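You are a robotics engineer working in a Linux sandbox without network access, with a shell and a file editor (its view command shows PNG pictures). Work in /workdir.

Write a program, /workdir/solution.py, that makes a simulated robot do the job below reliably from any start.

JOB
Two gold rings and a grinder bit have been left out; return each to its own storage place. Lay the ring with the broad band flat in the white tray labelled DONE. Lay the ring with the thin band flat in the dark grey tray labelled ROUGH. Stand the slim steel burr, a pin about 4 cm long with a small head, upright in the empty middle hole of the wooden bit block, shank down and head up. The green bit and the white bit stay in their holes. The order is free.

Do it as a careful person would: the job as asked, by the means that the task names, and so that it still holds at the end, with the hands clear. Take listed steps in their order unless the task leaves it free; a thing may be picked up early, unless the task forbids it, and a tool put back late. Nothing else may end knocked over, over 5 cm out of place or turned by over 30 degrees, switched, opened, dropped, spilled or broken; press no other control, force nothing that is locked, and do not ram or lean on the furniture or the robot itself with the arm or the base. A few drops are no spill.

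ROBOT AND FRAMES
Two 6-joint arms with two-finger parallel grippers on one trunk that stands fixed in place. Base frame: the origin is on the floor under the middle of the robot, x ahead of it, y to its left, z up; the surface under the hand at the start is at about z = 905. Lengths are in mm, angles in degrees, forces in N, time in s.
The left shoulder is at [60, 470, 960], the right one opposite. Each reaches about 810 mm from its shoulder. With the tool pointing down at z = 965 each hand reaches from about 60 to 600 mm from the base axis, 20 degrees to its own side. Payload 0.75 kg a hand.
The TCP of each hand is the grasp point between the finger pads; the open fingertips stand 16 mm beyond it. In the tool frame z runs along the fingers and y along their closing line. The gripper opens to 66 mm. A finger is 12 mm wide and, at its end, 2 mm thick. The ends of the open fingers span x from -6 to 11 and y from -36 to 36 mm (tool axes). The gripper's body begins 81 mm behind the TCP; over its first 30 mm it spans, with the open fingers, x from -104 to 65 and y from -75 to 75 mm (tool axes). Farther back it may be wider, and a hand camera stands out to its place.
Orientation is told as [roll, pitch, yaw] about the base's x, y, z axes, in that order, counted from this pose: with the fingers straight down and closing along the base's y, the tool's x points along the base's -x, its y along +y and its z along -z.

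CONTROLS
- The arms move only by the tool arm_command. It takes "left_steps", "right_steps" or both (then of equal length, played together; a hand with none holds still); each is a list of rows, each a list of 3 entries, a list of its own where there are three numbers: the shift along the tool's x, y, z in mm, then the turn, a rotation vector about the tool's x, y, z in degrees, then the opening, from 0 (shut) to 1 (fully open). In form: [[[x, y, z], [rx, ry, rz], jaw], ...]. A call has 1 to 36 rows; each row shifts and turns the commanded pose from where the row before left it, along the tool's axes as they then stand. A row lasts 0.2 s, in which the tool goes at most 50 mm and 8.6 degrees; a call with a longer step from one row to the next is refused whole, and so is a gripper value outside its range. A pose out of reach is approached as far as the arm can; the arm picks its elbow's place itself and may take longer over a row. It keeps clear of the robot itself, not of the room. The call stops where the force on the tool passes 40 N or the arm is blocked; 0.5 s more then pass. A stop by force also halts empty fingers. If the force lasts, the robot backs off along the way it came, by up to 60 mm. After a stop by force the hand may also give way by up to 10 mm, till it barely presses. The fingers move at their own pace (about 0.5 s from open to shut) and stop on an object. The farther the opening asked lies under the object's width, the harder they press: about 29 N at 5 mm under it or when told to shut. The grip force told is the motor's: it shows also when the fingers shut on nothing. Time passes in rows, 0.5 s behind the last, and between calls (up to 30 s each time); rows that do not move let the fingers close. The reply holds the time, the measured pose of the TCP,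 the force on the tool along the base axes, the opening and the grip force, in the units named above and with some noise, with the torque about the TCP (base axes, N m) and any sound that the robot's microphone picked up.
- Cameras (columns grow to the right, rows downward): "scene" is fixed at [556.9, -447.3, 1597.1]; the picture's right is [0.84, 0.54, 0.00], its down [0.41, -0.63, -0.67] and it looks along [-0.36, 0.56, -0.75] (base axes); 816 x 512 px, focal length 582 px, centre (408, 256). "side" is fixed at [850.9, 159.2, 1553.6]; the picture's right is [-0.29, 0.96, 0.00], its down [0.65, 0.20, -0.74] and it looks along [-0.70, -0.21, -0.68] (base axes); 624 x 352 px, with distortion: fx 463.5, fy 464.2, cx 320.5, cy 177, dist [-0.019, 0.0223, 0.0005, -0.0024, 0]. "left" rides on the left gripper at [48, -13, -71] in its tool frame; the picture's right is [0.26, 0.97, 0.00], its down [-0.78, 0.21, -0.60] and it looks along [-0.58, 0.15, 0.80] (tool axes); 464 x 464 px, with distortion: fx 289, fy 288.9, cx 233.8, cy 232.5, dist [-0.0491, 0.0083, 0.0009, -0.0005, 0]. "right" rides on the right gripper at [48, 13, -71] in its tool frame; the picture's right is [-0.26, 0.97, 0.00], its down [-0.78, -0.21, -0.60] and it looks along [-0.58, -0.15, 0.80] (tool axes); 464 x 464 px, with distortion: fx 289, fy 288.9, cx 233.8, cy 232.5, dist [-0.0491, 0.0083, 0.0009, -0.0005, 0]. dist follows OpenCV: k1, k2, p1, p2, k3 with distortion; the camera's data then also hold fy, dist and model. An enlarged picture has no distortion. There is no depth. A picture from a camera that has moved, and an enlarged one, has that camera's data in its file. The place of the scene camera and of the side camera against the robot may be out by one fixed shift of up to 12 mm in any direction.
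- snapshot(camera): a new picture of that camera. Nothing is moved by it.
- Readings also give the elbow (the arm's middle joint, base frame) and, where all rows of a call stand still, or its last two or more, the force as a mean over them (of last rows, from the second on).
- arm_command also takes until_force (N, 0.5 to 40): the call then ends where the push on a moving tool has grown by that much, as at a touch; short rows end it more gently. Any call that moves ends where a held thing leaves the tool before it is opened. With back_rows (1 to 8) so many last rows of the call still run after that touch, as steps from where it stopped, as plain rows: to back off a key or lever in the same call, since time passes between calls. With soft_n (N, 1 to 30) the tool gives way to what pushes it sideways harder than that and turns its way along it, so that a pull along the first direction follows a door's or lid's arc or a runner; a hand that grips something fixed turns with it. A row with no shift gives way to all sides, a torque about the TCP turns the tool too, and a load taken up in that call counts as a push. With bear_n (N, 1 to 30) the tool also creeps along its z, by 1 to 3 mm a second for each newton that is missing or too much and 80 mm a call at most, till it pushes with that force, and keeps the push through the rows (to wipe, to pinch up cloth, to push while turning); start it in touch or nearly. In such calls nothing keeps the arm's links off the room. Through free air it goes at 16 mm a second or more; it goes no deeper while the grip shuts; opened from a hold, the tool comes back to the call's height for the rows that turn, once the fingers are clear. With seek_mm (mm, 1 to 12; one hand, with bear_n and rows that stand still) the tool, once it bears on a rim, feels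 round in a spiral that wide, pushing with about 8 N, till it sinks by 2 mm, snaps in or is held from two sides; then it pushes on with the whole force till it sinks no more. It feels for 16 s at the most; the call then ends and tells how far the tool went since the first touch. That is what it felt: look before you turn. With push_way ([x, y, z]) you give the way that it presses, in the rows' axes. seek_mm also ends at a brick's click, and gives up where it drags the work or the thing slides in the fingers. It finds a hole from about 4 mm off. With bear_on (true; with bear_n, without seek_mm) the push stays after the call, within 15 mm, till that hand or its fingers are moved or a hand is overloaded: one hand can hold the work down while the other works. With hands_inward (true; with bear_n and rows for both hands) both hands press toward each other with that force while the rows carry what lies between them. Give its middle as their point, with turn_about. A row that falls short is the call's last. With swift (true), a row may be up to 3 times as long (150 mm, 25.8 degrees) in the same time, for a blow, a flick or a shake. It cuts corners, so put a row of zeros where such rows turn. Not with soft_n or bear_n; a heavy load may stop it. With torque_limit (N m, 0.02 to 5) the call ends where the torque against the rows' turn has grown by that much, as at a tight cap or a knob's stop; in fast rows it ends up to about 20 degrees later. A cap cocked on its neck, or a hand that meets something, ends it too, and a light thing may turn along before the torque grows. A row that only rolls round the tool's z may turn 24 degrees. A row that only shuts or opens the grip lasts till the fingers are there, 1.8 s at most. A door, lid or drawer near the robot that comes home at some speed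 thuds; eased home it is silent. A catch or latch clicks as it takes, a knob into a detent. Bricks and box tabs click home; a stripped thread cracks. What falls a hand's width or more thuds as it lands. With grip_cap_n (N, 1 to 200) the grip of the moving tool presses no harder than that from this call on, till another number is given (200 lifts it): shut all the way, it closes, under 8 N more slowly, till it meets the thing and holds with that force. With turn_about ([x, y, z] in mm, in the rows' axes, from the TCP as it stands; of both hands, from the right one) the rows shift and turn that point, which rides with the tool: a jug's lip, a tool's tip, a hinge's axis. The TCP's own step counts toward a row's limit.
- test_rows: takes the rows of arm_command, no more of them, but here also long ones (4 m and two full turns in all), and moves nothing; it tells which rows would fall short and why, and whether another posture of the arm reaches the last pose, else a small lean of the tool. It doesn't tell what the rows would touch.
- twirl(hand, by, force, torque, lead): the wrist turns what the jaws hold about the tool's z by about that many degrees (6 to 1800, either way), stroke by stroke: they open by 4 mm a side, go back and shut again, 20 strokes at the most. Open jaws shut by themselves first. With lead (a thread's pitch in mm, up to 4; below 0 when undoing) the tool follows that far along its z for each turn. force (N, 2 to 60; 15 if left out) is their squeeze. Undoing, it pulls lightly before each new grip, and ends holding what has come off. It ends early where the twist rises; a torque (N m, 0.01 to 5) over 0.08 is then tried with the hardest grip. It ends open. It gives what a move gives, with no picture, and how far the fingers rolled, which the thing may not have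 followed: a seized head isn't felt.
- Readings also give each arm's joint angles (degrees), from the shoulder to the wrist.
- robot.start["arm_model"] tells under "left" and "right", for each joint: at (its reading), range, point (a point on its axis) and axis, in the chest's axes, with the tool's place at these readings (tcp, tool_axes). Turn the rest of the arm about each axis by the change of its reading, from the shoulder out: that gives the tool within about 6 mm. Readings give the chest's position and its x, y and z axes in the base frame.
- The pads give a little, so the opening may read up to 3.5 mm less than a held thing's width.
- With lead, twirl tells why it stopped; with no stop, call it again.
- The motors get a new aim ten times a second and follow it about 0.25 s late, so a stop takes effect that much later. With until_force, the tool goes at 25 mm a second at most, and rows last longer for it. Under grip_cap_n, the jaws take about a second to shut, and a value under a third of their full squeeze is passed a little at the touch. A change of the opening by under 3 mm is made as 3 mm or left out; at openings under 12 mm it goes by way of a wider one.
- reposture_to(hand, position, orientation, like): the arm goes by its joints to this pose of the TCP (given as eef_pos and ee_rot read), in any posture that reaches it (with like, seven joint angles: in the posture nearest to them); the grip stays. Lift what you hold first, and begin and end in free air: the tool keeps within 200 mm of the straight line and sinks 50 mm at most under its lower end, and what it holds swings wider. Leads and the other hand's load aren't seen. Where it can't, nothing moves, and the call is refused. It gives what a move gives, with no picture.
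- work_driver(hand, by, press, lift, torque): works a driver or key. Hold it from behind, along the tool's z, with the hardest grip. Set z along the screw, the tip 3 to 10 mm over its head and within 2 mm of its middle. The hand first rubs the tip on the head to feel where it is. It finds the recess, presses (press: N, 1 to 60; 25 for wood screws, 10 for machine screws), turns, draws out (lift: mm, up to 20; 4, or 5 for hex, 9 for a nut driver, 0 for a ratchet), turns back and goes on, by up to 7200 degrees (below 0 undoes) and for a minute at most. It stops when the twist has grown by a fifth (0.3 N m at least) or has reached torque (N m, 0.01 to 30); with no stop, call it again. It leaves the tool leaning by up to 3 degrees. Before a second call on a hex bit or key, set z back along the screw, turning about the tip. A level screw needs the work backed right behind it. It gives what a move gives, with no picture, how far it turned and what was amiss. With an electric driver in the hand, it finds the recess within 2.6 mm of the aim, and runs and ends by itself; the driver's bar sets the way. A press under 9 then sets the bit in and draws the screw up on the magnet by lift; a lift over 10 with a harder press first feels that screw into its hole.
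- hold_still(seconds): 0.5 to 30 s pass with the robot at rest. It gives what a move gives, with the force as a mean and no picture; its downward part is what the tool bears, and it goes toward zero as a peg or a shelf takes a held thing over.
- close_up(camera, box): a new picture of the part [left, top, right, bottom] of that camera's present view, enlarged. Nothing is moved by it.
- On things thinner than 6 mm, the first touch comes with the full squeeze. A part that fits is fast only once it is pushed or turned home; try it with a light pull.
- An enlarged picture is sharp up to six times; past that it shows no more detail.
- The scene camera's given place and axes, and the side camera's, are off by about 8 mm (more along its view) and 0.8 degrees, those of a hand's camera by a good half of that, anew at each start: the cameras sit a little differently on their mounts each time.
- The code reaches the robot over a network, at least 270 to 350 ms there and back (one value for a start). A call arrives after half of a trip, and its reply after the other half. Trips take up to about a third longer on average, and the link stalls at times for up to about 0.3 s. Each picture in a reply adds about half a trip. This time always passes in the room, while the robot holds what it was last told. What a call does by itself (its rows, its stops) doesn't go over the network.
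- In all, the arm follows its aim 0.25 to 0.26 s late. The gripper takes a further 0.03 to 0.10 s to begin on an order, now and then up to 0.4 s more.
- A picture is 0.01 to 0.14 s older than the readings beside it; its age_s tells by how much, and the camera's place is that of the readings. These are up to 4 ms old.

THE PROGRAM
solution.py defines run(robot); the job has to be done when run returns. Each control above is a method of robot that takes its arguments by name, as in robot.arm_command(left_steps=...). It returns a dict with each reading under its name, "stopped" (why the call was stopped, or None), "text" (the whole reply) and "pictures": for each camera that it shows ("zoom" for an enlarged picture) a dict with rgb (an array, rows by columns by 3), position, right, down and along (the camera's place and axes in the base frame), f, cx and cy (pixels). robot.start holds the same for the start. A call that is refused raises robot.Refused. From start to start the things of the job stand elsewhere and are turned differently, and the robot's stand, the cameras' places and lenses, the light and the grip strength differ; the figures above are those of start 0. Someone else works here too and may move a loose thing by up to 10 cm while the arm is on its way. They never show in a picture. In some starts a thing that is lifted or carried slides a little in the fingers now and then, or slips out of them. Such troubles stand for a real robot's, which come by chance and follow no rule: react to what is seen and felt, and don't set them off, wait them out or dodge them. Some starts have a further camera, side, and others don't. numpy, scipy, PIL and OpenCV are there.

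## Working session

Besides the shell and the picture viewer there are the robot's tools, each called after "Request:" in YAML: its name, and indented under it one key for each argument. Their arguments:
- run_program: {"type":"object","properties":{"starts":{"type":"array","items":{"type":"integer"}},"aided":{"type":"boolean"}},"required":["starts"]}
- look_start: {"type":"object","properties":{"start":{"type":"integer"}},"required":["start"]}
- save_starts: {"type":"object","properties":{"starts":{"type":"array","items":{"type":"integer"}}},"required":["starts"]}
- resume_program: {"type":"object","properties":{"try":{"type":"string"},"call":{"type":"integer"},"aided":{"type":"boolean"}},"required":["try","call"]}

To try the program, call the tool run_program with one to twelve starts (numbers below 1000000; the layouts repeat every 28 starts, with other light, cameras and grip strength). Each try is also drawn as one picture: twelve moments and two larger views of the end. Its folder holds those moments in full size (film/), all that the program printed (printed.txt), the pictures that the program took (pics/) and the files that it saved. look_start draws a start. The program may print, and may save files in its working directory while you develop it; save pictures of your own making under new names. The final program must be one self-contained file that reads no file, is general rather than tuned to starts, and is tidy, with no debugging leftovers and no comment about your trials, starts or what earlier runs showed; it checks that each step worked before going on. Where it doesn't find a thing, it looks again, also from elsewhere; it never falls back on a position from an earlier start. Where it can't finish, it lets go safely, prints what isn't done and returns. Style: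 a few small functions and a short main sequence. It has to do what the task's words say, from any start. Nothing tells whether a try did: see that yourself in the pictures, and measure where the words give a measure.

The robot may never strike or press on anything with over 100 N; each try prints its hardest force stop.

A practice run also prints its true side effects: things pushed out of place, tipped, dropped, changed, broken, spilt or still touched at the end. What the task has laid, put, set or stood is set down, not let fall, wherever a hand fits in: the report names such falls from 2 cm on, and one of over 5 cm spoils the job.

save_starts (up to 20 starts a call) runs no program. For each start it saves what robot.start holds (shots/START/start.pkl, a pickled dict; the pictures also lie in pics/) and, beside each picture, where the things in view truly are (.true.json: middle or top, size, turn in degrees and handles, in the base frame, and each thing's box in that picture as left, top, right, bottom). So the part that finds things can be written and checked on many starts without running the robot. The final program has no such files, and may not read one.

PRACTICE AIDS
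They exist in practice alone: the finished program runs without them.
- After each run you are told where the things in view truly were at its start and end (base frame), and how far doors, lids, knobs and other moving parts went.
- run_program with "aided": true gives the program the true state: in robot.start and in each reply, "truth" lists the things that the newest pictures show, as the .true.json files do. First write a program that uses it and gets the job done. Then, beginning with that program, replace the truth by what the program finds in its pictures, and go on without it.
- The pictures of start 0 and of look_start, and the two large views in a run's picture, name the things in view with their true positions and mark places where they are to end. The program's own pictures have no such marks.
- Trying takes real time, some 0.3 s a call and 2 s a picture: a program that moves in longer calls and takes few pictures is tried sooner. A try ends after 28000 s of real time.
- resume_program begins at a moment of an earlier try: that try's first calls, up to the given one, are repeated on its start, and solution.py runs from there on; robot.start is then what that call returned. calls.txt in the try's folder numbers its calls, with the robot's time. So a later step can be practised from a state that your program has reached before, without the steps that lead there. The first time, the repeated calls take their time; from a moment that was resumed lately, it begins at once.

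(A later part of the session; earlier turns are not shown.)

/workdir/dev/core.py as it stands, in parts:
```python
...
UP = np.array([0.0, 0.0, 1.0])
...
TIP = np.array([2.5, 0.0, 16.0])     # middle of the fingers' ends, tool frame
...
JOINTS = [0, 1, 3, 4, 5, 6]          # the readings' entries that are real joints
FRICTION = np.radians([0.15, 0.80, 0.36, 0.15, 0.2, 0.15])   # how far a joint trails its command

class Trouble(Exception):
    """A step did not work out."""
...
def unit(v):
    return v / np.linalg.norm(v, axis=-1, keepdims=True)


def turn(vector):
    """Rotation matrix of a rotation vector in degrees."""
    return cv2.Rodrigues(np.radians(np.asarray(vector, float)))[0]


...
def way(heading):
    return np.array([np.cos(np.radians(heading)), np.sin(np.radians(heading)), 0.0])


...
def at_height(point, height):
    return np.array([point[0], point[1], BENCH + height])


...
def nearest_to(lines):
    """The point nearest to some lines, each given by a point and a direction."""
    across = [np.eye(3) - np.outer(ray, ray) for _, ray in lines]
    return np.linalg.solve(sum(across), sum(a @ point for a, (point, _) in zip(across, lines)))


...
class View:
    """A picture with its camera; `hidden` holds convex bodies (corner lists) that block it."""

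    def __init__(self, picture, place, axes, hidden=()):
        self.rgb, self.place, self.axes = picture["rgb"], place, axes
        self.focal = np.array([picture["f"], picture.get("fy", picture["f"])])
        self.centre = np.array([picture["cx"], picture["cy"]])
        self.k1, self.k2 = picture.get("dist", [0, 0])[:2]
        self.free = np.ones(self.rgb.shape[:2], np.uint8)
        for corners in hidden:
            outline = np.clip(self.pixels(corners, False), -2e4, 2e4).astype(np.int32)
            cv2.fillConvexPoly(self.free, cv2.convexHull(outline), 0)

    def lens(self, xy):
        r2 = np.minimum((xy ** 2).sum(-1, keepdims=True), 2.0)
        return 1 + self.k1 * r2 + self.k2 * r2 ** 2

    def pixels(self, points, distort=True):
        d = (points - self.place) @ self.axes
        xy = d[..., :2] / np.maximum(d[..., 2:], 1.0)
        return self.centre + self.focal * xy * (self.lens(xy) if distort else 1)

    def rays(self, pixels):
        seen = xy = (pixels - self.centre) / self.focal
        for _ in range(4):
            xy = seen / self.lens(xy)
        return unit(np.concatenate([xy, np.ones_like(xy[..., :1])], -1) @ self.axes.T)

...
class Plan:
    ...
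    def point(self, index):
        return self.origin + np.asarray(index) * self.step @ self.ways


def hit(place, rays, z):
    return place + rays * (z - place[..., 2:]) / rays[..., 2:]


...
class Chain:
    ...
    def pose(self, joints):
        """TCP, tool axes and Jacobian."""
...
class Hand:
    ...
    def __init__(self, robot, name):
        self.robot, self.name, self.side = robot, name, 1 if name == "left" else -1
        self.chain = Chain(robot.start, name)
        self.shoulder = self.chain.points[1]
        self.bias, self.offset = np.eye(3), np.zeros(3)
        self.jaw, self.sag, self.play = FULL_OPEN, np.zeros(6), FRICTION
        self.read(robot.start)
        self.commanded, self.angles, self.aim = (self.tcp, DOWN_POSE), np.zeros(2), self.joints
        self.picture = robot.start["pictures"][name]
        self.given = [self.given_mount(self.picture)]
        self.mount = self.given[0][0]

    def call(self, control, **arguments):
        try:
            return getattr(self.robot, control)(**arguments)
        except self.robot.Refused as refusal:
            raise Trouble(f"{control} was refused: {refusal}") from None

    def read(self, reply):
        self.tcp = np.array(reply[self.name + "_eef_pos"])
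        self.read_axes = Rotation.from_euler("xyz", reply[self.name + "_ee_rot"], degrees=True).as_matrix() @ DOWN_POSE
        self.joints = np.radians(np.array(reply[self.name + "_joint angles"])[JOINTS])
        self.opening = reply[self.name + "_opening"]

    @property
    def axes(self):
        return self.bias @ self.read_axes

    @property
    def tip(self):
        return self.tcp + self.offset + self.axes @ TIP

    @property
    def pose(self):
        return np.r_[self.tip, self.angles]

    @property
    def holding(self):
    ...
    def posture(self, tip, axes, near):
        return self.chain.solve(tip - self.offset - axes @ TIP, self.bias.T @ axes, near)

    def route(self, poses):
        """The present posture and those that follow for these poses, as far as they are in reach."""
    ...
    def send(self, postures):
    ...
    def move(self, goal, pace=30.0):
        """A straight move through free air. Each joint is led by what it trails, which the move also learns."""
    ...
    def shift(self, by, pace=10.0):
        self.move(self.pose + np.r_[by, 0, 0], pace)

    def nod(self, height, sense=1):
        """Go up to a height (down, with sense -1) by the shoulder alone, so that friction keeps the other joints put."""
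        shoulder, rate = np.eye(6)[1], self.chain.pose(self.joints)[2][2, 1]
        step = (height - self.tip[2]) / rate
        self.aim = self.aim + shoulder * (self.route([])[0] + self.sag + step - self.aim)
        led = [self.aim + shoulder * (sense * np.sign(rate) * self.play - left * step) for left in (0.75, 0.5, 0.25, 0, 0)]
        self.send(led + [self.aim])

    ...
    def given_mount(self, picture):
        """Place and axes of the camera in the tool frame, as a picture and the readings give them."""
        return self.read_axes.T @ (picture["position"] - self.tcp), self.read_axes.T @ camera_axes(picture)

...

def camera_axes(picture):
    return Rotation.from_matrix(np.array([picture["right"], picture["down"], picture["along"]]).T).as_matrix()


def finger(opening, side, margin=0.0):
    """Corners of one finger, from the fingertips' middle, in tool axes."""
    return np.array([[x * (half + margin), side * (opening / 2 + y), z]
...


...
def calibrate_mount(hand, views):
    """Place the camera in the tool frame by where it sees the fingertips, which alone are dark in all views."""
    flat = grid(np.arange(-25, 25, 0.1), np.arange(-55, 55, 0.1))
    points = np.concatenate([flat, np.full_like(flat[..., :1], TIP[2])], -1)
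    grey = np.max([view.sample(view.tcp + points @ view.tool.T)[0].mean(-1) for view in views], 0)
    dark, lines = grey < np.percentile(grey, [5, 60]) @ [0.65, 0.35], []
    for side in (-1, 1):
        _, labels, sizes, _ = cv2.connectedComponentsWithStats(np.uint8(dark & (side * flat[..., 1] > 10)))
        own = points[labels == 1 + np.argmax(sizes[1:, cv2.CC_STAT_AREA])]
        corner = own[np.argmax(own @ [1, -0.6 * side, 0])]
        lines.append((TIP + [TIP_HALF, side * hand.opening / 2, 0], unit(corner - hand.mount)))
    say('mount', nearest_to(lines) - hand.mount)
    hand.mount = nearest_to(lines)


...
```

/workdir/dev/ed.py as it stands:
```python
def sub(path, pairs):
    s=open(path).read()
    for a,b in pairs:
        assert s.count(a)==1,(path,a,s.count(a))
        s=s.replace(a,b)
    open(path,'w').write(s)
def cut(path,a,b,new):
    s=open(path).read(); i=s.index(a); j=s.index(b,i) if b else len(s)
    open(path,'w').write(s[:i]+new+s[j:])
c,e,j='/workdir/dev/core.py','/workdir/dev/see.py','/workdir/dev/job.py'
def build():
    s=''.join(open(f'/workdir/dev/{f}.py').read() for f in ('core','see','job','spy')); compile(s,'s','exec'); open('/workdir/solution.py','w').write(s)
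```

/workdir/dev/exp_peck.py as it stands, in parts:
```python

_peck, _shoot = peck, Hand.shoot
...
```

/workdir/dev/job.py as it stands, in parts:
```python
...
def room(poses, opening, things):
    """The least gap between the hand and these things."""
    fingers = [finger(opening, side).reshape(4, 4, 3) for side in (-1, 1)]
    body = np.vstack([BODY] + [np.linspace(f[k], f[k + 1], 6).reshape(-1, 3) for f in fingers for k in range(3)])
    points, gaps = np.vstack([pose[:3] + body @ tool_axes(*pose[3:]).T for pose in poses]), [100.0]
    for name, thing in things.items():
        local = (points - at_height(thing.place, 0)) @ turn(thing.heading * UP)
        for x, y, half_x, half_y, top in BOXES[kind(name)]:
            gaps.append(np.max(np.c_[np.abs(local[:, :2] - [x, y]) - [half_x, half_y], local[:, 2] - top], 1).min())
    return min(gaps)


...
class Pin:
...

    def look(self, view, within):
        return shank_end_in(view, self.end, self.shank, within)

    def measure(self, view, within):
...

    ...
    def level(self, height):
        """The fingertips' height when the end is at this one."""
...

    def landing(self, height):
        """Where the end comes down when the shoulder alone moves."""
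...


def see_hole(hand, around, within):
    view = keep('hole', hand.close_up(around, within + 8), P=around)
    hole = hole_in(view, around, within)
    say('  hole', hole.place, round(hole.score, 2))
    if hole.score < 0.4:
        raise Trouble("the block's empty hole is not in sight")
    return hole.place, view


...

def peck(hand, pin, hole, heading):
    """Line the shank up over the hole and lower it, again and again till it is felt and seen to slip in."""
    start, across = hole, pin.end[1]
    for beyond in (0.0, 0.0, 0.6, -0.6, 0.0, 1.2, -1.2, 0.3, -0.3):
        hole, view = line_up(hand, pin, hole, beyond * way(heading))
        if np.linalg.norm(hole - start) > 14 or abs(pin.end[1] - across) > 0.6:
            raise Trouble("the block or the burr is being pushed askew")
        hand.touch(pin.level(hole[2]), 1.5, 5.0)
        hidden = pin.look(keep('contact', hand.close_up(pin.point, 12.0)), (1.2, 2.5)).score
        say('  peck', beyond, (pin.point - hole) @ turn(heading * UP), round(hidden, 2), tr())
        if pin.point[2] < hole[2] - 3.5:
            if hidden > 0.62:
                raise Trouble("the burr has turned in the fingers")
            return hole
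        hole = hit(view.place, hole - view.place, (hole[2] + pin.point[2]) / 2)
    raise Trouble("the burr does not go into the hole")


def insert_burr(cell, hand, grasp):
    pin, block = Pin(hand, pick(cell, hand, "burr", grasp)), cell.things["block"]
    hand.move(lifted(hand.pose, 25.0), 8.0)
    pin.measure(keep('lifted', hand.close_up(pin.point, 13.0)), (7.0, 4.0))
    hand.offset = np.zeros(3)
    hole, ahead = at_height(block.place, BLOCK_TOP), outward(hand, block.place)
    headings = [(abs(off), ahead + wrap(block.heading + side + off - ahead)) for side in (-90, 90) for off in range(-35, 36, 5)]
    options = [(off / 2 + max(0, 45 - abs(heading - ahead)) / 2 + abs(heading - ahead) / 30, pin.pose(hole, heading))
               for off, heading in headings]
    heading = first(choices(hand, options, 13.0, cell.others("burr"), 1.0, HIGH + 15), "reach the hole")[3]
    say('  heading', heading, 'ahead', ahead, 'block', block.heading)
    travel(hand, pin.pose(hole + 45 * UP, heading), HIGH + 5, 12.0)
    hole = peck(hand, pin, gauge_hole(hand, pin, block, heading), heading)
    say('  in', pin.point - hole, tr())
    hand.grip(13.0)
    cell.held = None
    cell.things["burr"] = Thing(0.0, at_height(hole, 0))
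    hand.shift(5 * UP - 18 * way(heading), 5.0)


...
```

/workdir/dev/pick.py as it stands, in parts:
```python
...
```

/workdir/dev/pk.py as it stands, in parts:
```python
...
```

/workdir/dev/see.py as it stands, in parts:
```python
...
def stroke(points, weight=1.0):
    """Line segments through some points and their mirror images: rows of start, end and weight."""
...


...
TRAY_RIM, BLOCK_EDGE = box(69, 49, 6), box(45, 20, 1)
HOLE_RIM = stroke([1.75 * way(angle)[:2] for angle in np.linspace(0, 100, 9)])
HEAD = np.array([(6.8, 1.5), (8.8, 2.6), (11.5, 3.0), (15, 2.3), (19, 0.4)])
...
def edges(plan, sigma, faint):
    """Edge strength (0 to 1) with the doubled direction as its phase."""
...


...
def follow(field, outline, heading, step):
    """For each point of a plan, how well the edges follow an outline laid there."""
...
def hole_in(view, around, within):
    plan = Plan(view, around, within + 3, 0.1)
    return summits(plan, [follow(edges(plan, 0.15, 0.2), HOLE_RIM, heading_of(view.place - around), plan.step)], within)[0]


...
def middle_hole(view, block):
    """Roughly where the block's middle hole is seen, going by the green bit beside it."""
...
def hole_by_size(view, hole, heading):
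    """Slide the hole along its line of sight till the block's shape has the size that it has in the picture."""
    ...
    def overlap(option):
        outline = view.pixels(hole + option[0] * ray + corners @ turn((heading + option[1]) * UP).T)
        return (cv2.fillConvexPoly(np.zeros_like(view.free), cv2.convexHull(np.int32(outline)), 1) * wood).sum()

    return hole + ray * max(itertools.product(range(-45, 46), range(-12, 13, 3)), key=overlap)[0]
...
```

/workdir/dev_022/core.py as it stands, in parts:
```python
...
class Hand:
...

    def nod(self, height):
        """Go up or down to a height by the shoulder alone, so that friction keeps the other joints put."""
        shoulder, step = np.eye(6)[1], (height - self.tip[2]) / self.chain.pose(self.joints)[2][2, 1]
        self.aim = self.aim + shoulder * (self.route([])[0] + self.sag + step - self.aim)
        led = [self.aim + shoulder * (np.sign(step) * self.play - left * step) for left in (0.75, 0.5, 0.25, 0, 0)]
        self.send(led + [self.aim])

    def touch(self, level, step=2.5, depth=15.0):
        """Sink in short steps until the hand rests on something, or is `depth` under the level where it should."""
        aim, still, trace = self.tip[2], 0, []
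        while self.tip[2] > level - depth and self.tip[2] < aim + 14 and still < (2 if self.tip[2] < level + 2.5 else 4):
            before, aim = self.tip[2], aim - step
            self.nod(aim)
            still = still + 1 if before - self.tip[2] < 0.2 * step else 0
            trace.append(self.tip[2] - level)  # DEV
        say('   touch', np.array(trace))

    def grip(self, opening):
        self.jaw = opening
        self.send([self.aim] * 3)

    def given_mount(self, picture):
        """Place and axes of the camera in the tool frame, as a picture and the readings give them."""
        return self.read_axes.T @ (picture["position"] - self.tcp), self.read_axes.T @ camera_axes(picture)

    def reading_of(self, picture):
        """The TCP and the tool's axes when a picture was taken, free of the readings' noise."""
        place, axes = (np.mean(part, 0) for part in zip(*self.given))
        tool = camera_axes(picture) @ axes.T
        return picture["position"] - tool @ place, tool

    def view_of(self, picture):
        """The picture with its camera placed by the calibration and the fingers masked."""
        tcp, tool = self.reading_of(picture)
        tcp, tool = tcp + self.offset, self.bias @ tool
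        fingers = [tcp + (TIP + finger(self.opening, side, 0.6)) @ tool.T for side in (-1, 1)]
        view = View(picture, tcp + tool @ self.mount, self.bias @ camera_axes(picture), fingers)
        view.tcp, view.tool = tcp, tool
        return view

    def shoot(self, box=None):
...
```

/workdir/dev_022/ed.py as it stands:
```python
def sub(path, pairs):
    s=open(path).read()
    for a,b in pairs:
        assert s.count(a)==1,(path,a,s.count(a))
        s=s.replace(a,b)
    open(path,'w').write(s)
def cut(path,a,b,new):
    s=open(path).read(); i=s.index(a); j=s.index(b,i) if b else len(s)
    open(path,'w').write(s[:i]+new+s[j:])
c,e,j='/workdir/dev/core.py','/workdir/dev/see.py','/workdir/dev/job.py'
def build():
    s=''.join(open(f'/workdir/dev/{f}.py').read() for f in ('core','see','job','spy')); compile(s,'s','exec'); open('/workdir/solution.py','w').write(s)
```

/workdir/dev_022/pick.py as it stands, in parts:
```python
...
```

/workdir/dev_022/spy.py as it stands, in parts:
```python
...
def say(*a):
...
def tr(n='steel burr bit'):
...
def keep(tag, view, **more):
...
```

View /workdir/out/m1.png

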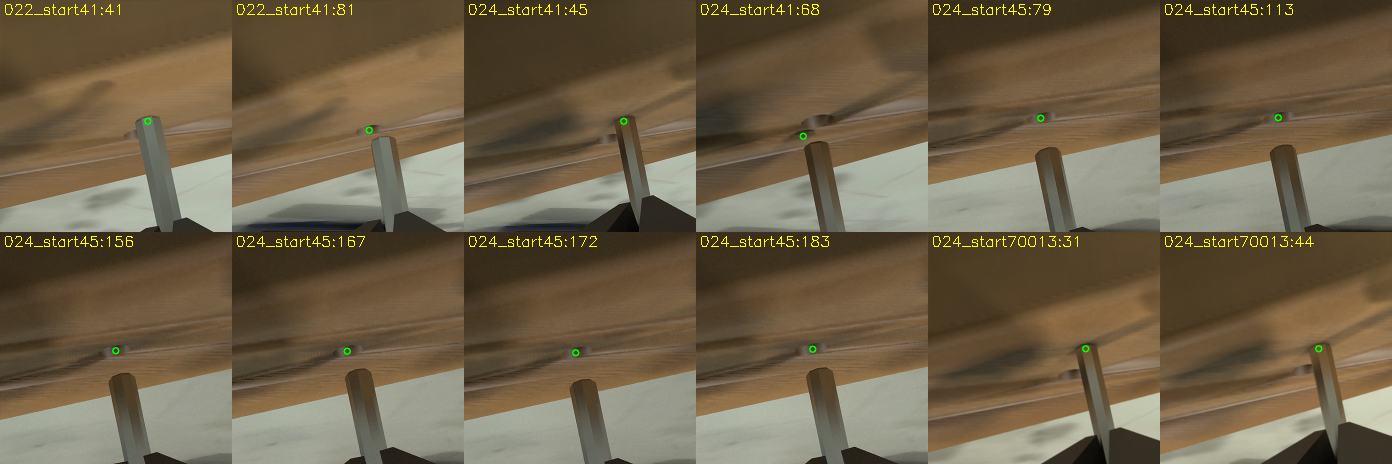

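```bash
cd /workdir/dev; python3 - <<'E'
from ed import *
sub(c,[('''        for corners in hidden:
            outline = np.clip(self.pixels(corners, False), -2e4, 2e4).astype(np.int32)
            cv2.fillConvexPoly(self.free, cv2.convexHull(outline), 0)
''','''
    def cover(self, corners):
        """The part of the picture that a convex body takes up."""
        outline = np.clip(self.pixels(corners, False), -2e4, 2e4).astype(np.int32)
        return cv2.fillConvexPoly(np.zeros_like(self.free), cv2.convexHull(outline), 1)

    def hide(self, corners):
        """Mask a body, given from the fingertips in tool axes."""
        self.free = self.free & ~self.cover(self.tcp + (TIP + corners) @ self.tool.T)
'''),
('''    """A picture with its camera; `hidden` holds convex bodies (corner lists) that block it."""

    def __init__(self, picture, place, axes, hidden=()):
        self.rgb, self.place, self.axes = picture["rgb"], place, axes
''','''    """A hand's picture, with the hand's pose and the place and axes of the camera on it."""

    def __init__(self, picture, tcp, tool, mount):
        self.rgb, self.tcp, self.tool = picture["rgb"], tcp, tool
        self.place, self.axes = tcp + tool @ mount[0], tool @ mount[1]
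'''),
('''        self.bias, self.offset = np.eye(3), np.zeros(3)
''','''        self.bias, self.offset = np.eye(3), np.zeros(3)      # from the readings to the bench
        self.drift = np.zeros(3)                             # from the readings to the last picture's data
'''),
('''        self.given = [self.given_mount(self.picture)]
        self.mount = self.given[0][0]
''','''        self.given = self.read_axes.T @ (self.picture["position"] - self.tcp), self.read_axes.T @ camera_axes(self.picture)
        self.mount = self.given
'''),
('return self.tcp + self.offset + self.axes @ TIP','return self.tcp + self.drift + self.offset + self.axes @ TIP'),
('tip - self.offset - axes @ TIP','tip - self.drift - self.offset - axes @ TIP'),
('unit(corner - hand.mount)','unit(corner - hand.mount[0])'),
('''    say('mount', nearest_to(lines) - hand.mount)
    hand.mount = nearest_to(lines)''','''    hand.mount = nearest_to(lines), hand.mount[1]'''),
])
cut(c,'    def nod(self','def camera_axes(','''    def nod(self, height):
        """Rise to a height by the shoulder alone, so that friction keeps the other joints put."""
        rate = self.chain.pose(self.joints)[2][2, 1]
        step = (height - self.tip[2]) / rate
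        self.aim = self.aim + SHOULDER * (self.route([])[0] + self.sag + step - self.aim)
        self.send([self.aim + SHOULDER * (np.sign(rate) * self.play - left * step) for left in (0.75, 0.5, 0.25, 0, 0)] + [self.aim])

    def touch(self, level, step=2.5, depth=15.0):
        """Sink by the shoulder in short steps until the hand rests on something, or is `depth` under the level."""
        down = -SHOULDER / self.chain.pose(self.joints)[2][2, 1]
        lead, heights = np.sign(down) * self.play, [self.tip[2]]
        self.aim = self.aim - lead / 2
        while level - depth < heights[-1] < heights[0] - step * len(heights) + 25:
            self.aim = self.aim + step * down
            self.send([self.aim + lead] * 2)
            heights.append(self.tip[2])
            patience = 2 if heights[0] - heights[-1] > step else int(11 / step)
            if len(heights) > patience and heights[-1 - patience] - heights[-1] < 0.2 * step * patience:
                break
        say('   touch', (np.array(heights) - level).round(1))

    def grip(self, opening):
        self.jaw = opening
        self.send([self.aim] * 3)

    def reading_of(self, picture):
        """The TCP and the tool's axes when a picture was taken."""
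        tool = camera_axes(picture) @ self.given[1].T
        return picture["position"] - tool @ self.given[0], tool

    def view_of(self, picture):
        """The picture with its camera placed by the calibration and the fingers masked."""
        tcp, tool = self.reading_of(picture)
        view = View(picture, tcp + self.offset, self.bias @ tool, self.mount)
        for side in (-1, 1):
            view.hide(finger(self.opening, side, 0.6))
        return view

    def shoot(self, box=None):
        reply = self.call("close_up", camera=self.name, box=box) if box else self.call("snapshot", camera=self.name)
        picture = reply["pictures"]["zoom" if box else self.name]
        self.drift = self.reading_of(picture)[0] - self.tcp
        return picture

    def close_up(self, point, half):
        """A view that shows `half` mm to each side of the point."""
        whole = View(self.picture, self.tip - self.axes @ TIP, self.axes, self.mount)
        size = np.array(whole.rgb.shape[1::-1])
        reach = np.clip(half * whole.focal[0] / ((point - whole.place) @ whole.axes[:, 2]), size.min() / 12, size.min() / 2)
        middle = np.clip(whole.pixels(point), reach, size - reach)
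        return self.view_of(self.shoot(np.r_[middle - reach, middle + reach].round().astype(int).tolist()))


''')
sub(c,[('FRICTION = np','SHOULDER = np.eye(6)[1]               # the joint that raises and lowers the whole arm\nFRICTION = np')])
sub(e,[('''HOLE_RIM = stroke([1.75 * way(angle)[:2] for angle in np.linspace(0, 100, 9)])''',
'''HOLE = np.vstack([stroke([1.75 * way(angle)[:2] for angle in np.linspace(0, 100, 9)])]      # near rim and shaded far wall
                 + [stroke([(1.2, y), (-0.5, y)], 0.3) for y in (0.3, 0.9)])'''),
('follow(edges(plan, 0.15, 0.2), HOLE_RIM,','follow(edges(plan, 0.15, 0.12), HOLE,'),
('''        outline = view.pixels(hole + option[0] * ray + corners @ turn((heading + option[1]) * UP).T)
        return (cv2.fillConvexPoly(np.zeros_like(view.free), cv2.convexHull(np.int32(outline)), 1) * wood).sum()
''','''        return (view.cover(hole + option[0] * ray + corners @ turn((heading + option[1]) * UP).T) * wood).sum()
''')])
sub(c,[('self.pixels(corners, False)','self.pixels(corners)'),('def pixels(self, points, distort=True):','def pixels(self, points):'),('xy * (self.lens(xy) if distort else 1)','xy * self.lens(xy)')])
sub(j,[('''    def look(self, view, within):''','''    @property
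    def corners(self):
        flank = np.cross(self.shank, [0, 1, 0])
        return np.array([self.end + along * self.shank + x * flank + [0, y, 0] for along in (0.4, -20) for x in (-1.5, 1.5) for y in (-2, 2)])

    def look(self, view, within):''')])
cut(j,'def see_hole(','def insert_burr(','''def see_hole(hand, pin, around, within):
    """Find the hole, and measure the shank's end anew if it is in the same picture."""
    view = keep('hole', hand.close_up(around, within + 5), P=around)
    if np.linalg.norm(pin.point - around) < within:
        pin.measure(view, (1.5, 1.5))
    view.hide(pin.corners)
    hole = hole_in(view, around, within)
    say('  hole', hole.place, round(hole.score, 2))
    if hole.score < 0.42:
        raise Trouble("the block's empty hole is not in sight")
    return hole.place, view


def gauge_hole(hand, pin, block, heading):
    """Sight the hole, tell its distance by the block's size, then feel the block's top beside it."""
    hole = middle_hole(keep('wide', hand.close_up(at_height(block.place, 35), 85), block=tuple(block)), block)
    for height in (45.0, 20.0):
        hand.move(pin.pose(hole + height * UP, heading), 12.0)
        hole, view = see_hole(hand, pin, hole, 16.0)
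    say('  prior', hole)
    hole = hole_by_size(keep('size', hand.view_of(hand.shoot()), hole=hole, block=tuple(block)), hole, block.heading)
    pin.measure(keep('pin', hand.close_up(pin.point, 13.0)), (6.0, 2.0))
    hand.move(pin.pose(hole + 6 * way(heading + 90) + 10 * UP, heading), 5.0)
    hand.touch(pin.level(hole[2]), 1.5, 6.0)
    say('  sized', hole, 'touch', pin.point)
    if pin.point[2] < hole[2] - 6.0:
        raise Trouble("the burr does not find the block's top")
    hole[2] = pin.point[2]
    hand.nod(pin.level(hole[2] + 8.0))
    return see_hole(hand, pin, hole, 18.0)[0]


def line_up(hand, pin, hole, aside):
    """Bring the shank's end by sight to where it will come down in the hole; gives the hole as last seen."""
    for _ in range(10):
        if pin.point[2] < hole[2] + 3.5:
            hand.nod(pin.level(hole[2] + 6.0))
        hole, view = see_hole(hand, pin, hole, 9.0)
        miss = pin.landing(hole[2]) - hole - aside
        say('   aim', (miss @ turn(hand.angles[0] * UP))[:2], round(pin.point[2] - hole[2], 1))
        if np.linalg.norm(miss) < 0.4:
            break
        hand.shift((hole[2] + 6.0 - pin.point[2]) * UP - miss, 3.0)
    return hole, view


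def peck(hand, pin, hole, heading):
    """Line the shank up over the hole and lower it, again and again till it is felt and seen to slip in."""
    start, across, tops = hole, pin.end[1], []
    for beyond in (0.0, 0.0, 0.6, -0.6, 0.0, 1.2, -1.2, 0.3, -0.3):
        hole, view = line_up(hand, pin, hole, beyond * way(heading))
        if np.linalg.norm(hole - start) > 15 or abs(pin.end[1] - across) > 0.6:
            raise Trouble("the block or the burr is being pushed askew")
        hand.touch(pin.level(hole[2]), 1.5, 5.0)
        shows = pin.look(keep('contact', hand.close_up(pin.point, 12.0)), (1.2, 2.5)).score
        say('  peck', beyond, (pin.point - hole) @ turn(heading * UP), round(shows, 2), tr())
        if pin.point[2] < hole[2] - 3.5:
            if shows > 0.62:
                raise Trouble("the burr has turned in the fingers")
            return hole
        tops.append(pin.point[2])
        hole = hit(view.place, hole - view.place, np.mean(tops[-3:]))
    raise Trouble("the burr does not go into the hole")


''')
s=open('exp_peck.py').read()
s='\n_peck = peck\n'+s[s.index('def peck('):].replace('range(4)','range(3)')
open('exp_peck.py','w').write(s)
E
cd /workdir; cat dev/core.py dev/see.py dev/job.py dev/spy.py dev/exp_peck.py > solution.py; python3 -m py_compile solution.py && echo ok; grep -n "hand.mount\|\.given\|View(" dev/core.py dev/see.py dev/job.py
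```

```text
ok
dev/core.py:223:        self.given = self.read_axes.T @ (self.picture["position"] - self.tcp), self.read_axes.T @ camera_axes(self.picture)
dev/core.py:224:        self.mount = self.given
dev/core.py:334:        tool = camera_axes(picture) @ self.given[1].T
dev/core.py:335:        return picture["position"] - tool @ self.given[0], tool
dev/core.py:340:        view = View(picture, tcp + self.offset, self.bias @ tool, self.mount)
dev/core.py:353:        whole = View(self.picture, self.tip - self.axes @ TIP, self.axes, self.mount)
dev/core.py:383:        lines.append((TIP + [TIP_HALF, side * hand.opening / 2, 0], unit(corner - hand.mount[0])))
dev/core.py:384:    hand.mount = nearest_to(lines), hand.mount[1]
```

Request:
run_program:
  starts: [555555,70013,45,41]
  aided: true

```text
start 555555: the program ran to its end; ended at 522 s after 345 calls; force stops 0; side effects: grinder/cap is still touched; picture: runs/025_start555555/film.png
truly, at the start (base frame, mm): broad cast ring middle [274.0, 124.0, 908.0], turned -82.0 degrees; white ring tray top [403.0, 293.0, 908.0], turned 138.0 degrees; rough ring middle [364.0, -15.0, 907.0], turned -164.0 degrees; grey ring tray top [440.0, 0.0, 908.0], turned 90.0 degrees; steel burr bit middle [339.0, -100.0, 908.0], turned 90.0 degrees; bit block middle hole top [314.0, -254.0, 915.0], turned 33.0 degrees; white felt bob middle [339.0, -238.0, 935.0], turned 33.0 degrees; green rubber point middle [290.0, -271.0, 936.0], turned 33.0 degrees; wooden bit block middle [314.0, -254.0, 915.0], turned 33.0 degrees; grey ring tray middle [440.0, 0.0, 913.0], turned 90.0 degrees; white ring tray middle [403.0, 293.0, 913.0], turned 138.0 degrees; wooden ring stick middle [518.0, 60.0, 916.0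], turned 94.0 degrees; blow gun trigger middle [522.0, -213.0, 914.0], turned to -0.0 degrees (shut 0.0, open 14.0); blue blow gun middle [546.0, -185.0, 914.0], turned 90.0 degrees; red rouge bar middle [600.0, -10.0, 916.0], turned 100.0 degrees; yellow polishing cloth middle [602.0, 202.0, 906.0], its own corners [[690.0, 118.0, 906.0], [686.0, 285.0, 907.0], [519.0, 283.0, 908.0], [522.0, 117.0, 906.0]], 100% lying open
truly, at the end (base frame, mm): broad cast ring middle [274.0, 124.0, 908.0], turned -82.0 degrees; white ring tray top [403.0, 293.0, 908.0], turned 138.0 degrees; rough ring middle [364.0, -15.0, 907.0], turned -164.0 degrees; grey ring tray top [440.0, 0.0, 908.0], turned 90.0 degrees; steel burr bit middle [313.0, -252.0, 949.0], turned 66.0 degrees; bit block middle hole top [312.0, -251.0, 915.0], turned 33.0 degrees; green rubber point middle [289.0, -267.0, 935.0], turned 33.0 degrees; white felt bob middle [337.0, -234.0, 935.0], turned 33.0 degrees; wooden bit block middle [312.0, -251.0, 915.0], turned 33.0 degrees; blow gun trigger middle [522.0, -213.0, 914.0], turned to -0.0 degrees (shut 0.0, open 14.0); blue blow gun middle [546.0, -185.0, 914.0], turned 90.0 degrees; white ring tray middle [403.0, 293.0, 913.0], turned 138.0 degrees; grey ring tray middle [440.0, 0.0, 913.0], turned 90.0 degrees; blue blow gun hose middle [618.0, -298.0, 910.0]; bench scale tare button middle [534.0, 525.0, 924.0], slid to -0.0 (shut 0.0, open 2.0); red air cock middle [558.0, -520.0, 967.0], turned to 90.0 degrees (shut 0.0, open 90.0)
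truly, parts that move: blow gun trigger turns from 0 (shut) to 14 (open) degrees: -0 at the start, -0 to -0 on the way, -0 at the end; red air cock turns from 0 (shut) to 90 (open) degrees: 90 at the start, 90 to 90 on the way, 90 at the end; bench scale tare button slides from 0 (shut) to 2 (open) mm: -0 at the start, -0 to -0 on the way, -0 at the end; press ram slides from 0 (shut) to 42 (open) mm: 0 at the start, 0 to 0 on the way, 0 at the end

start 70013: the program ran to its end; ended at 315 s after 196 calls; force stops 0; side effects: grinder/cap is still touched; picture: runs/025_start70013/film.png
truly, at the start (base frame, mm): broad cast ring middle [323.0, 107.0, 908.0], turned 80.0 degrees; white ring tray top [394.0, 267.0, 908.0], turned 153.0 degrees; rough ring middle [272.0, -48.0, 907.0], turned 133.0 degrees; grey ring tray top [391.0, 2.0, 908.0], turned -85.0 degrees; steel burr bit middle [339.0, -100.0, 908.0], turned 90.0 degrees; bit block middle hole top [395.0, -288.0, 915.0], turned -41.0 degrees; grey ring tray middle [391.0, 2.0, 913.0], turned -85.0 degrees; green rubber point middle [373.0, -270.0, 936.0], turned -41.0 degrees; white ring tray middle [394.0, 267.0, 913.0], turned 153.0 degrees; wooden bit block middle [395.0, -288.0, 915.0], turned -41.0 degrees; white felt bob middle [418.0, -307.0, 935.0], turned -41.0 degrees; wooden ring stick middle [518.0, 60.0, 916.0], turned 94.0 degrees; blow gun trigger middle [522.0, -213.0, 914.0], turned to -0.0 degrees (shut 0.0, open 14.0); blue blow gun middle [546.0, -185.0, 914.0], turned 90.0 degrees; red rouge bar middle [600.0, -10.0, 916.0], turned 100.0 degrees; yellow polishing cloth middle [602.0, 203.0, 906.0], its own corners [[690.0, 118.0, 906.0], [686.0, 286.0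, 907.0], [519.0, 284.0, 908.0], [522.0, 117.0, 906.0]], 100% lying open
truly, at the end (base frame, mm): broad cast ring middle [323.0, 107.0, 908.0], turned 80.0 degrees; white ring tray top [394.0, 267.0, 908.0], turned 153.0 degrees; rough ring middle [272.0, -48.0, 907.0], turned 133.0 degrees; grey ring tray top [391.0, 2.0, 908.0], turned -85.0 degrees; steel burr bit middle [393.0, -289.0, 952.0], turned 81.0 degrees; bit block middle hole top [395.0, -287.0, 915.0], turned -41.0 degrees; green rubber point middle [373.0, -269.0, 936.0], turned -41.0 degrees; white felt bob middle [418.0, -307.0, 935.0], turned -41.0 degrees; wooden bit block middle [395.0, -287.0, 915.0], turned -41.0 degrees; blow gun trigger middle [522.0, -213.0, 914.0], turned to -0.0 degrees (shut 0.0, open 14.0); blue blow gun middle [546.0, -185.0, 914.0], turned 90.0 degrees; blue blow gun hose middle [618.0, -298.0, 910.0]; white ring tray middle [394.0, 267.0, 913.0], turned 153.0 degrees; red air cock middle [558.0, -520.0, 967.0], turned to 90.0 degrees (shut 0.0, open 90.0); grey ring tray middle [391.0, 2.0, 913.0], turned -85.0 degrees; steel ring peg middle [650.0, -100.0, 947.0], turned 90.0 degrees
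truly, parts that move: blow gun trigger turns from 0 (shut) to 14 (open) degrees: -0 at the start, -0 to -0 on the way, -0 at the end; red air cock turns from 0 (shut) to 90 (open) degrees: 90 at the start, 90 to 90 on the way, 90 at the end; bench scale tare button slides from 0 (shut) to 2 (open) mm: -0 at the start, -0 to -0 on the way, -0 at the end

start 45: the program ran to its end; ended at 347 s after 218 calls; force stops 0; side effects: grinder/cap is still touched; picture: runs/025_start45/film.png
truly, at the start (base frame, mm): broad cast ring middle [303.0, 95.0, 908.0], turned -120.0 degrees; white ring tray top [341.0, 275.0, 908.0], turned 176.0 degrees; rough ring middle [247.0, -1.0, 907.0], turned -111.0 degrees; grey ring tray top [418.0, 57.0, 908.0], turned -97.0 degrees; steel burr bit middle [339.0, -100.0, 908.0], turned 90.0 degrees; bit block middle hole top [412.0, -195.0, 915.0], turned 149.0 degrees; white felt bob middle [386.0, -179.0, 935.0], turned 149.0 degrees; white ring tray middle [341.0, 275.0, 913.0], turned 176.0 degrees; grey ring tray middle [418.0, 57.0, 913.0], turned -97.0 degrees; wooden bit block middle [412.0, -195.0, 915.0], turned 149.0 degrees; green rubber point middle [437.0, -209.0, 936.0], turned 149.0 degrees; wooden ring stick middle [518.0, 60.0, 916.0], turned 94.0 degrees; blow gun trigger middle [522.0, -213.0, 914.0], turned to -0.0 degrees (shut 0.0, open 14.0); yellow polishing cloth middle [602.0, 202.0, 906.0], its own corners [[690.0, 118.0, 906.0], [686.0, 285.0, 907.0], [519.0, 283.0, 908.0], [522.0, 117.0, 906.0]], 100% lying open; blue blow gun middle [546.0, -185.0, 914.0], turned 90.0 degrees; red rouge bar middle [600.0, -10.0, 916.0], turned 100.0 degrees
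truly, at the end (base frame, mm): broad cast ring middle [303.0, 95.0, 908.0], turned -120.0 degrees; white ring tray top [341.0, 275.0, 908.0], turned 176.0 degrees; rough ring middle [247.0, -1.0, 907.0], turned -111.0 degrees; grey ring tray top [418.0, 57.0, 908.0], turned -97.0 degrees; steel burr bit middle [407.0, -202.0, 947.0], turned 144.0 degrees; bit block middle hole top [410.0, -198.0, 915.0], turned 149.0 degrees; white felt bob middle [384.0, -183.0, 935.0], turned 149.0 degrees; green rubber point middle [435.0, -212.0, 935.0], turned 149.0 degrees; wooden bit block middle [410.0, -198.0, 915.0], turned 149.0 degrees; blow gun trigger middle [522.0, -213.0, 914.0], turned to -0.0 degrees (shut 0.0, open 14.0); blue blow gun middle [546.0, -185.0, 914.0], turned 90.0 degrees; white ring tray middle [341.0, 275.0, 913.0], turned 176.0 degrees; blue blow gun hose middle [618.0, -298.0, 910.0]; grey ring tray middle [418.0, 57.0, 913.0], turned -97.0 degrees; steel ring peg middle [650.0, -100.0, 947.0], turned 90.0 degrees; wooden ring stick middle [518.0, 60.0, 916.0], turned 94.0 degrees
truly, parts that move: blow gun trigger turns from 0 (shut) to 14 (open) degrees: -0 at the start, -0 to -0 on the way, -0 at the end; red air cock turns from 0 (shut) to 90 (open) degrees: 90 at the start, 90 to 90 on the way, 90 at the end; bench scale tare button slides from 0 (shut) to 2 (open) mm: -0 at the start, -0 to -0 on the way, -0 at the end

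start 41: the program ran to its end; ended at 317 s after 209 calls; force stops 0; side effects: grinder/cap is still touched; picture: runs/025_start41/film.png
truly, at the start (base frame, mm): broad cast ring middle [323.0, 107.0, 908.0], turned 80.0 degrees; white ring tray top [394.0, 267.0, 908.0], turned 153.0 degrees; rough ring middle [272.0, -48.0, 907.0], turned 133.0 degrees; grey ring tray top [391.0, 2.0, 908.0], turned -85.0 degrees; steel burr bit middle [339.0, -100.0, 908.0], turned 90.0 degrees; bit block middle hole top [395.0, -288.0, 915.0], turned -41.0 degrees; green rubber point middle [372.0, -270.0, 936.0], turned -41.0 degrees; white felt bob middle [418.0, -308.0, 935.0], turned -41.0 degrees; wooden bit block middle [395.0, -288.0, 915.0], turned -41.0 degrees; grey ring tray middle [391.0, 2.0, 913.0], turned -85.0 degrees; white ring tray middle [394.0, 267.0, 913.0], turned 153.0 degrees; blow gun trigger middle [522.0, -213.0, 914.0], turned to -0.0 degrees (shut 0.0, open 14.0); blue blow gun middle [546.0, -185.0, 914.0], turned 90.0 degrees; wooden ring stick middle [518.0, 60.0, 916.0], turned 94.0 degrees; red rouge bar middle [600.0, -10.0, 916.0], turned 100.0 degrees; blue blow gun hose middle [618.0, -298.0, 910.0]
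truly, at the end (base frame, mm): broad cast ring middle [323.0, 107.0, 908.0], turned 80.0 degrees; white ring tray top [394.0, 267.0, 908.0], turned 153.0 degrees; rough ring middle [272.0, -48.0, 907.0], turned 133.0 degrees; grey ring tray top [391.0, 2.0, 908.0], turned -85.0 degrees; steel burr bit middle [394.0, -288.0, 950.0], turned 154.0 degrees; bit block middle hole top [395.0, -287.0, 915.0], turned -41.0 degrees; white felt bob middle [417.0, -307.0, 935.0], turned -41.0 degrees; green rubber point middle [372.0, -269.0, 936.0], turned -41.0 degrees; wooden bit block middle [395.0, -287.0, 915.0], turned -41.0 degrees; blow gun trigger middle [522.0, -213.0, 914.0], turned to -0.0 degrees (shut 0.0, open 14.0); blue blow gun middle [546.0, -185.0, 914.0], turned 90.0 degrees; blue blow gun hose middle [618.0, -298.0, 910.0]; white ring tray middle [394.0, 267.0, 913.0], turned 153.0 degrees; grey ring tray middle [391.0, 2.0, 913.0], turned -85.0 degrees; steel ring peg middle [650.0, -100.0, 947.0], turned 90.0 degrees; bench scale tare button middle [534.0, 525.0, 924.0], slid to -0.0 (shut 0.0, open 2.0)
truly, parts that move: blow gun trigger turns from 0 (shut) to 14 (open) degrees: -0 at the start, -0 to -0 on the way, -0 at the end; bench scale tare button slides from 0 (shut) to 2 (open) mm: -0 at the start, -0 to -0 on the way, -0 at the end; red air cock turns from 0 (shut) to 90 (open) degrees: 90 at the start, 90 to 90 on the way, 90 at the end
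```

```bash
cd /workdir; python3 dev/pk.py runs/025*; grep -h "touch \[" runs/025_start41/log.txt | head -8
```

```text
== runs/025_start41
heading 53.109855949878686 ahead 27.10309903436393 block 143.1098559498787 
prior [ 372.11 -292.44 922.36] sized [ 384.07 -280.68 911.45] touch [ 378.18 -278.98 914.25][7.3 8.5 7.8 6.6 4.9 4.4 3. 2.9 2.8]
   5 -0.1,0.1@5 [ 4.7 5.1 5.3 3.8 3.4 0.9 -0.5 -0.5 -0.8] 0.0 [ 1.47 -0.54 -0.58] 0.87 ([396.0, -288.0, 944.0], 4)
   3 -0.3,-0.1@6 [ 5.8 6.2 6.9 4.6 2.6 2. -0.2 -0.8 -3.1 -5.2] 0.0 [-0.78 0.53 -5.14] 0.16 ([396.0, -286.0, 938.0], 5)
IN 
   9 -0.2,-0.3@7 [ 6.7 7. 5.4 4.2 1.9 1.1 -0.9 -2. -3.6 -4.5 -6.4] 0.0 [-1.24 0.8 -6.63] 0.23 ([396.0, -287.0, 937.0], 6)
IN 
   3 0.1,0.3@6 [ 5.6 6.1 4.5 4. 3.4 -0.1 -0.7 -3. -3.5 -4.6 -6.7] 0.0 [-0.36 1.15 -7.08] 0.29 ([396.0, -286.0, 937.0], 6)
IN 
== runs/025_start45
heading 60.021976947784445 ahead 38.42873947102728 block 330.0219769477844 
prior [ 404.3 -183.28 915.52] sized [ 399.89 -189.77 919.93] touch [ 394.67 -187.59 920.11][14.4 13.2 11.7 11.6 9.2 7.6 5.3 3.4 2.9 2.5 0.4 0.3 0.2]
   10 -0.1,1.1@4 [ 6.5 6. 6.6 4.8 4.2 1.6 0.8 -0.5 -2.9 -4.4 -5.9] 0.0 [-0.07 0.43 -5.93] 0.22 ([411.0, -196.0, 938.0], 4)
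IN 
   10 0.5,-0.4@6 [ 6. 5.9 4.6 2.6 1.3 0.6 -0.6 -0.6 -0.6] 0.0 [ 0.12 -0.15 -0.3 ] 0.95 ([410.0, -198.0, 944.0], 5)
   4 -0.3,-0.1@6 [ 6. 5.7 3.2 3.1 1.7 -0.5 -1. -3.2 -4.9 -6.9] 0.0 [-0.91 0.01 -6.97] 0.21 ([409.0, -198.0, 937.0], 4)
IN 
   3 -0.0,-0.3@5 [ 5. 5. 3.3 3. 1.5 -0.4 -2.6 -3.9 -4.7 -6.1] 0.0 [-0.49 -0.57 -5.96] 0.25 ([409.0, -199.0, 938.0], 4)
IN 
== runs/025_start555555
heading 123.45181202888486 ahead 40.503363025657194 block 213.4518120288849 
prior [ 310.37 -250.31 923.34] sized [ 310.73 -251.11 923.82] touch [ 304.7 -253.78 925.1 ][8.9 8.9 8.8 8.9 7.9 4.9 4.6 3. 2.1 1.3 1.3 1.3]
   4 0.1,-0.2@7 [ 6.6 6.6 6.5 5. 3.5 3.2 0.3 -0.2 -2.7 -3.9 -4.7 -6.3] 0.0 [ 0.34 0.53 -6.36] 0.44 ([314.0, -254.0, 938.0], 3)
IN 
   10 -0.8,-0.1@7 [ 4. 3.9 3.8 3.6 2.2 -0.4 -0.5 -2.6 -3. -6.8] 0.0 [ 0.26 1.03 -6.53] 0.49 ([314.0, -255.0, 938.0], 2)
IN 
   6 -0.3,0.1@7 [6.7 6.7 4.6 4.4 4.1] 0.0 [-0.32 0.08 3.89] 1.14 ([314.0, -255.0, 948.0], 1)
   3 -0.3,-0.0@6 [ 6.4 6.4 5.2 5.1 2.6 2.3 0.1 -1.6 -2. -3.9 -3.9 -4.2] 0.0 [ 1.3 -0.74 -4.2 ] 0.71 ([318.0, -261.0, 944.0], 3)
TROUBLE the burr has turned in the fingers ([318.0, -261.0, 944.0], 3) 
heading 123.17417109012602 ahead 40.649973060571526 block 213.17417109012604 
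prior [ 309.98 -249.85 923.55] sized [ 310.36 -250.63 924.04] touch [ 303.39 -254.51 924.66][ 9.7 10. 10.1 9.5 7.2 4.7 3.9 2.5 2.2 1.1 0.6 0.6]
   4 0.3,0.0@6 [ 5.7 5.9 5.7 5.5 1.7 1.2 -0.9 -1.2 -2.1 -3.4 -5.2] 0.0 [ 0.91 0.41 -5.58] 0.42 ([313.0, -252.0, 939.0], 1)
IN 
   3 0.1,-0.4@9 [ 9.4 8. 7.1 5.5 5. 2.8 1.7 -0.5 -1. -3.5 -5. -5.8] 0.0 [ 0.3 0.3 -5.94] 0.48 ([313.0, -252.0, 938.0], 1)
IN 
   5 -0.2,-0.3@6 [ 6.3 6.4 4.6 3.6 1.5 1.2 -0. -0.1 -0.4] 0.0 [ 2.04 -1.87 -0.27] 0.9 ([314.0, -249.0, 944.0], 2)
   3 0.3,-0.1@5 [5.4 5.2 5.1 4.9 3. 0.6 0.2 0.1] 0.0 [ 1.46 -0.48 0.02] 0.91 ([313.0, -249.0, 944.0], 1)
   1 0.1,0.2@5 [ 4.6 4.5 4.4 3. 2.5 0.2 -0.2 -3.2 -3.2 -5.2] 0.6 [ 0.63 1.67 -5.39] 0.42 ([312.0, -250.0, 939.0], 1)
IN 
== runs/025_start70013
heading 51.08106684684754 ahead 26.789067846823123 block 141.08106684684753 
prior [ 372.89 -291.67 921.2 ] sized [ 385.68 -279.47 909.85] touch [ 380.93 -276.46 915.3 ][10.8 11.3 10.5 9.2 6.9 5.4 5.4 5.5]
   2 -0.3,-0.0@4 [ 4. 3.6 3.9 4.3 2.8 0.6 -0.3 -0.3 -0.5] 0.0 [ 1.39 0.05 -0.5 ] 0.84 ([395.0, -290.0, 944.0], 4)
   5 -0.1,0.0@5 [ 4.6 5.5 5.7 4. 3.5 1.9 0.3 -1.2 -3. -4.6 -6.1] 0.0 [ 0.29 0.56 -6.44] 0.25 ([396.0, -288.0, 937.0], 4)
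IN 
   4 0.3,0.2@5 [ 5.3 5.4 5.5 4.5 3. 0.5 -1.7 -2.2 -4.6 -5. -6.5] 0.0 [ 0.29 0.68 -6.54] 0.21 ([395.0, -288.0, 937.0], 3)
IN 
   4 0.1,0.1@6 [ 6.4 6.9 5.3 4.9 3.4 0.3 0.3 -2.5 -3.7 -5.6] 0.0 [-1.12 0.81 -5.74] 0.14 ([394.0, -289.0, 938.0], 3)
IN 
   touch [15.8 14.7 12.9 10.5  7.4  6.1  3.4 -0.2 -2.3 -2.3 -2.3]
   touch [ 2.6  2.5  2.3  1.6  0.1 -0.   0.1]
   touch [18.1 18.1 15.7 14.1 10.6 10.2  6.6  3.4  2.6  0.6  0.6  0.6]
   touch [13.6 13.6 10.5  9.6  6.3  3.3  2.5 -1.  -3.8 -6.3 -7.  -9.9 -9.9 -9.9]
   touch [7.3 8.5 7.8 6.6 4.9 4.4 3.  2.9 2.8]
  sized [ 384.07 -280.68  911.45] touch [ 378.18 -278.98  914.25]
   touch [ 4.7  5.1  5.3  3.8  3.4  0.9 -0.5 -0.5 -0.8]
   touch [ 5.8  6.2  6.9  4.6  2.6  2.  -0.2 -0.8 -3.1 -5.2]
```

```bash
cd /workdir; tail -22 runs/023_start45/log.txt | cut -c1-170; python3 dev/pick.py 5 0.7 023_start45:55,56,57,58,59; grep -h -A3 "opening [0-3]\.[0-9]" runs/02[2-5]*/log.txt | grep -E "opening|end" | paste - - | grep end | tr -s ' ' | awk '{print $2,$4,$5,$6,$7}' | sort | tr '\n' ';'
```

```text
   touch [ 8.63  8.13  7.55  2.63  2.16 -0.58 -2.13 -4.23 -4.71 -7.74 -9.42 -9.48 -9.53]
   green 0.32 [-0.72  1.51 -1.44]
 find block right 0.65 [ 416.02 -186.4 ] h330 t0.01 d[1. 6.]
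   burrs [(0.62, np.float32(0.65)), (0.55, np.float32(-0.59))]
 find burr right 0.62 [332.51 -86.1 ] h7 t0.65 d[ 5. 12.]
  sight burr 0.66 [325.56 -90.62] h1 t0.00 d[-2.  7.]
   touch [ 5.1   5.02  2.82 -0.34 -5.4  -5.27 -9.08 -9.51 -9.48]
  sight burr 0.67 [326.11 -93.64] h3 t0.00 d[-2.  4.]
  miss [2.22 0.1  0.34] [0.   0.   9.48] 2.945874424651265
   touch [2.25 0.65 0.97 0.57]
  sight burr 0.68 [326.25 -93.64] h3 t0.00 d[-2.  4.]
  miss [0.04 1.87 0.43] [0.   0.   8.91] -0.004362743929959834
  opening 1.4
  end [12.59 -0.03 15.21] 0.91
  heading 60.1435695886612 ahead 38.521326993498185 block 330.1435695886612
   green 0.32 [ -5.63   6.68 -14.13]
  hole [ 407.24 -182.56  916.08] 0.77
  hole [ 408.29 -180.61  916.08] 0.63
  end [12.93 -0.18 15.49] 0.95
   STOP call 300 stopped in row 6 (right hand): the held thing left the tool; the commanded pose is now the measured one [261.5, 381.4, 1092.7] [391.0, -200.5, 947.5]
TROUBLE the right arm stopped: stopped in row 6 (right hand): the held thing left the tool; the commanded pose is now the measured one ([380.0, -132.0, 907.0], 87)
real time 982 cpu 60
1.2 [10.25 -0.26 9.97] 0.75;1.4 [11.78 -0.19 11.31] 0.96;1.4 [11.84 -0.15 11.56] 0.92;1.7 [10.38 0.05 10.32] 0.75;1.8 [ 9.83 -0.22 9.87];1.8 [11.4 0.05 11.06] 0.93;1.9 [10.43 -0.16 9.57] 0.64;1.9 [10.91 -0.04 10.42] 0.89;2.0 [10.46 -0.02 10.34] 0.8;2.0 [10.91 -0.42 10.89] 0.88;2.0 [11.17 -0.15 10.33] 0.86;2.0 [12.85 -0.69 11.97] 0.94;2.2 [12.44 -0.7 12.51] 0.94;[ -0.05 10.57] 0.77 opening;[ -0.07 9.5 ] 0.83;[ -0.08 10.16] 0.79 opening;[ -0.17 9.73] 0.94 opening;[ 0.06 10.07] 0.78 opening;[10.19 9.74] 0.93 opening 2.0;[10.21 10.43] 0.88 opening 2.0;[10.31 10.43] 0.77 opening 1.8;[10.33 11.01] 0.83 opening 1.7;[10.4 10.36] 0.85 opening 1.4;[10.51 10.3 ] 0.89 opening;[10.72 9.83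] 0.84 opening 1.3;[10.83 9.97] 0.9 opening 2.0;[10.9 10.53] 0.85 opening 1.9;[11.07 9.53] 0.79 opening 1.5;[11.24 10.82] 0.96 opening 1.8;[11.6 12.54] 0.95 opening 1.7;[12.26 12.08] 0.9 opening 1.9;[12.47 12.04] 0.95 opening 2.0;[12.51 12.12] 0.94 opening 1.8;[12.59 15.21] 0.91 opening 1.8;[12.71 12.15] 0.94 opening 1.7;[13.15 12.29] 0.95 opening 2.0;[13.21 12.7 ] 0.9 opening;
```

```bash
cd /workdir/dev; python3 - <<'E'
from ed import *
sub(c,[('''            patience = 2 if heights[0] - heights[-1] > step else int(11 / step)
''','''            patience = int(11 / step) if heights[0] - heights[-1] < step else 3 if heights[-1] > level + 1.5 else 2
''')])
sub(j,[('''        if pin.point[2] < hole[2] - 3.5:
            if shows > 0.62:
                raise Trouble("the burr has turned in the fingers")
            return hole
''','''        if pin.point[2] < hole[2] - 3.5 and shows < 0.6:
            return hole
''')])
build()
E
cd /workdir; cp solution.py out/sol_026.py
```

```text
(no output)
```

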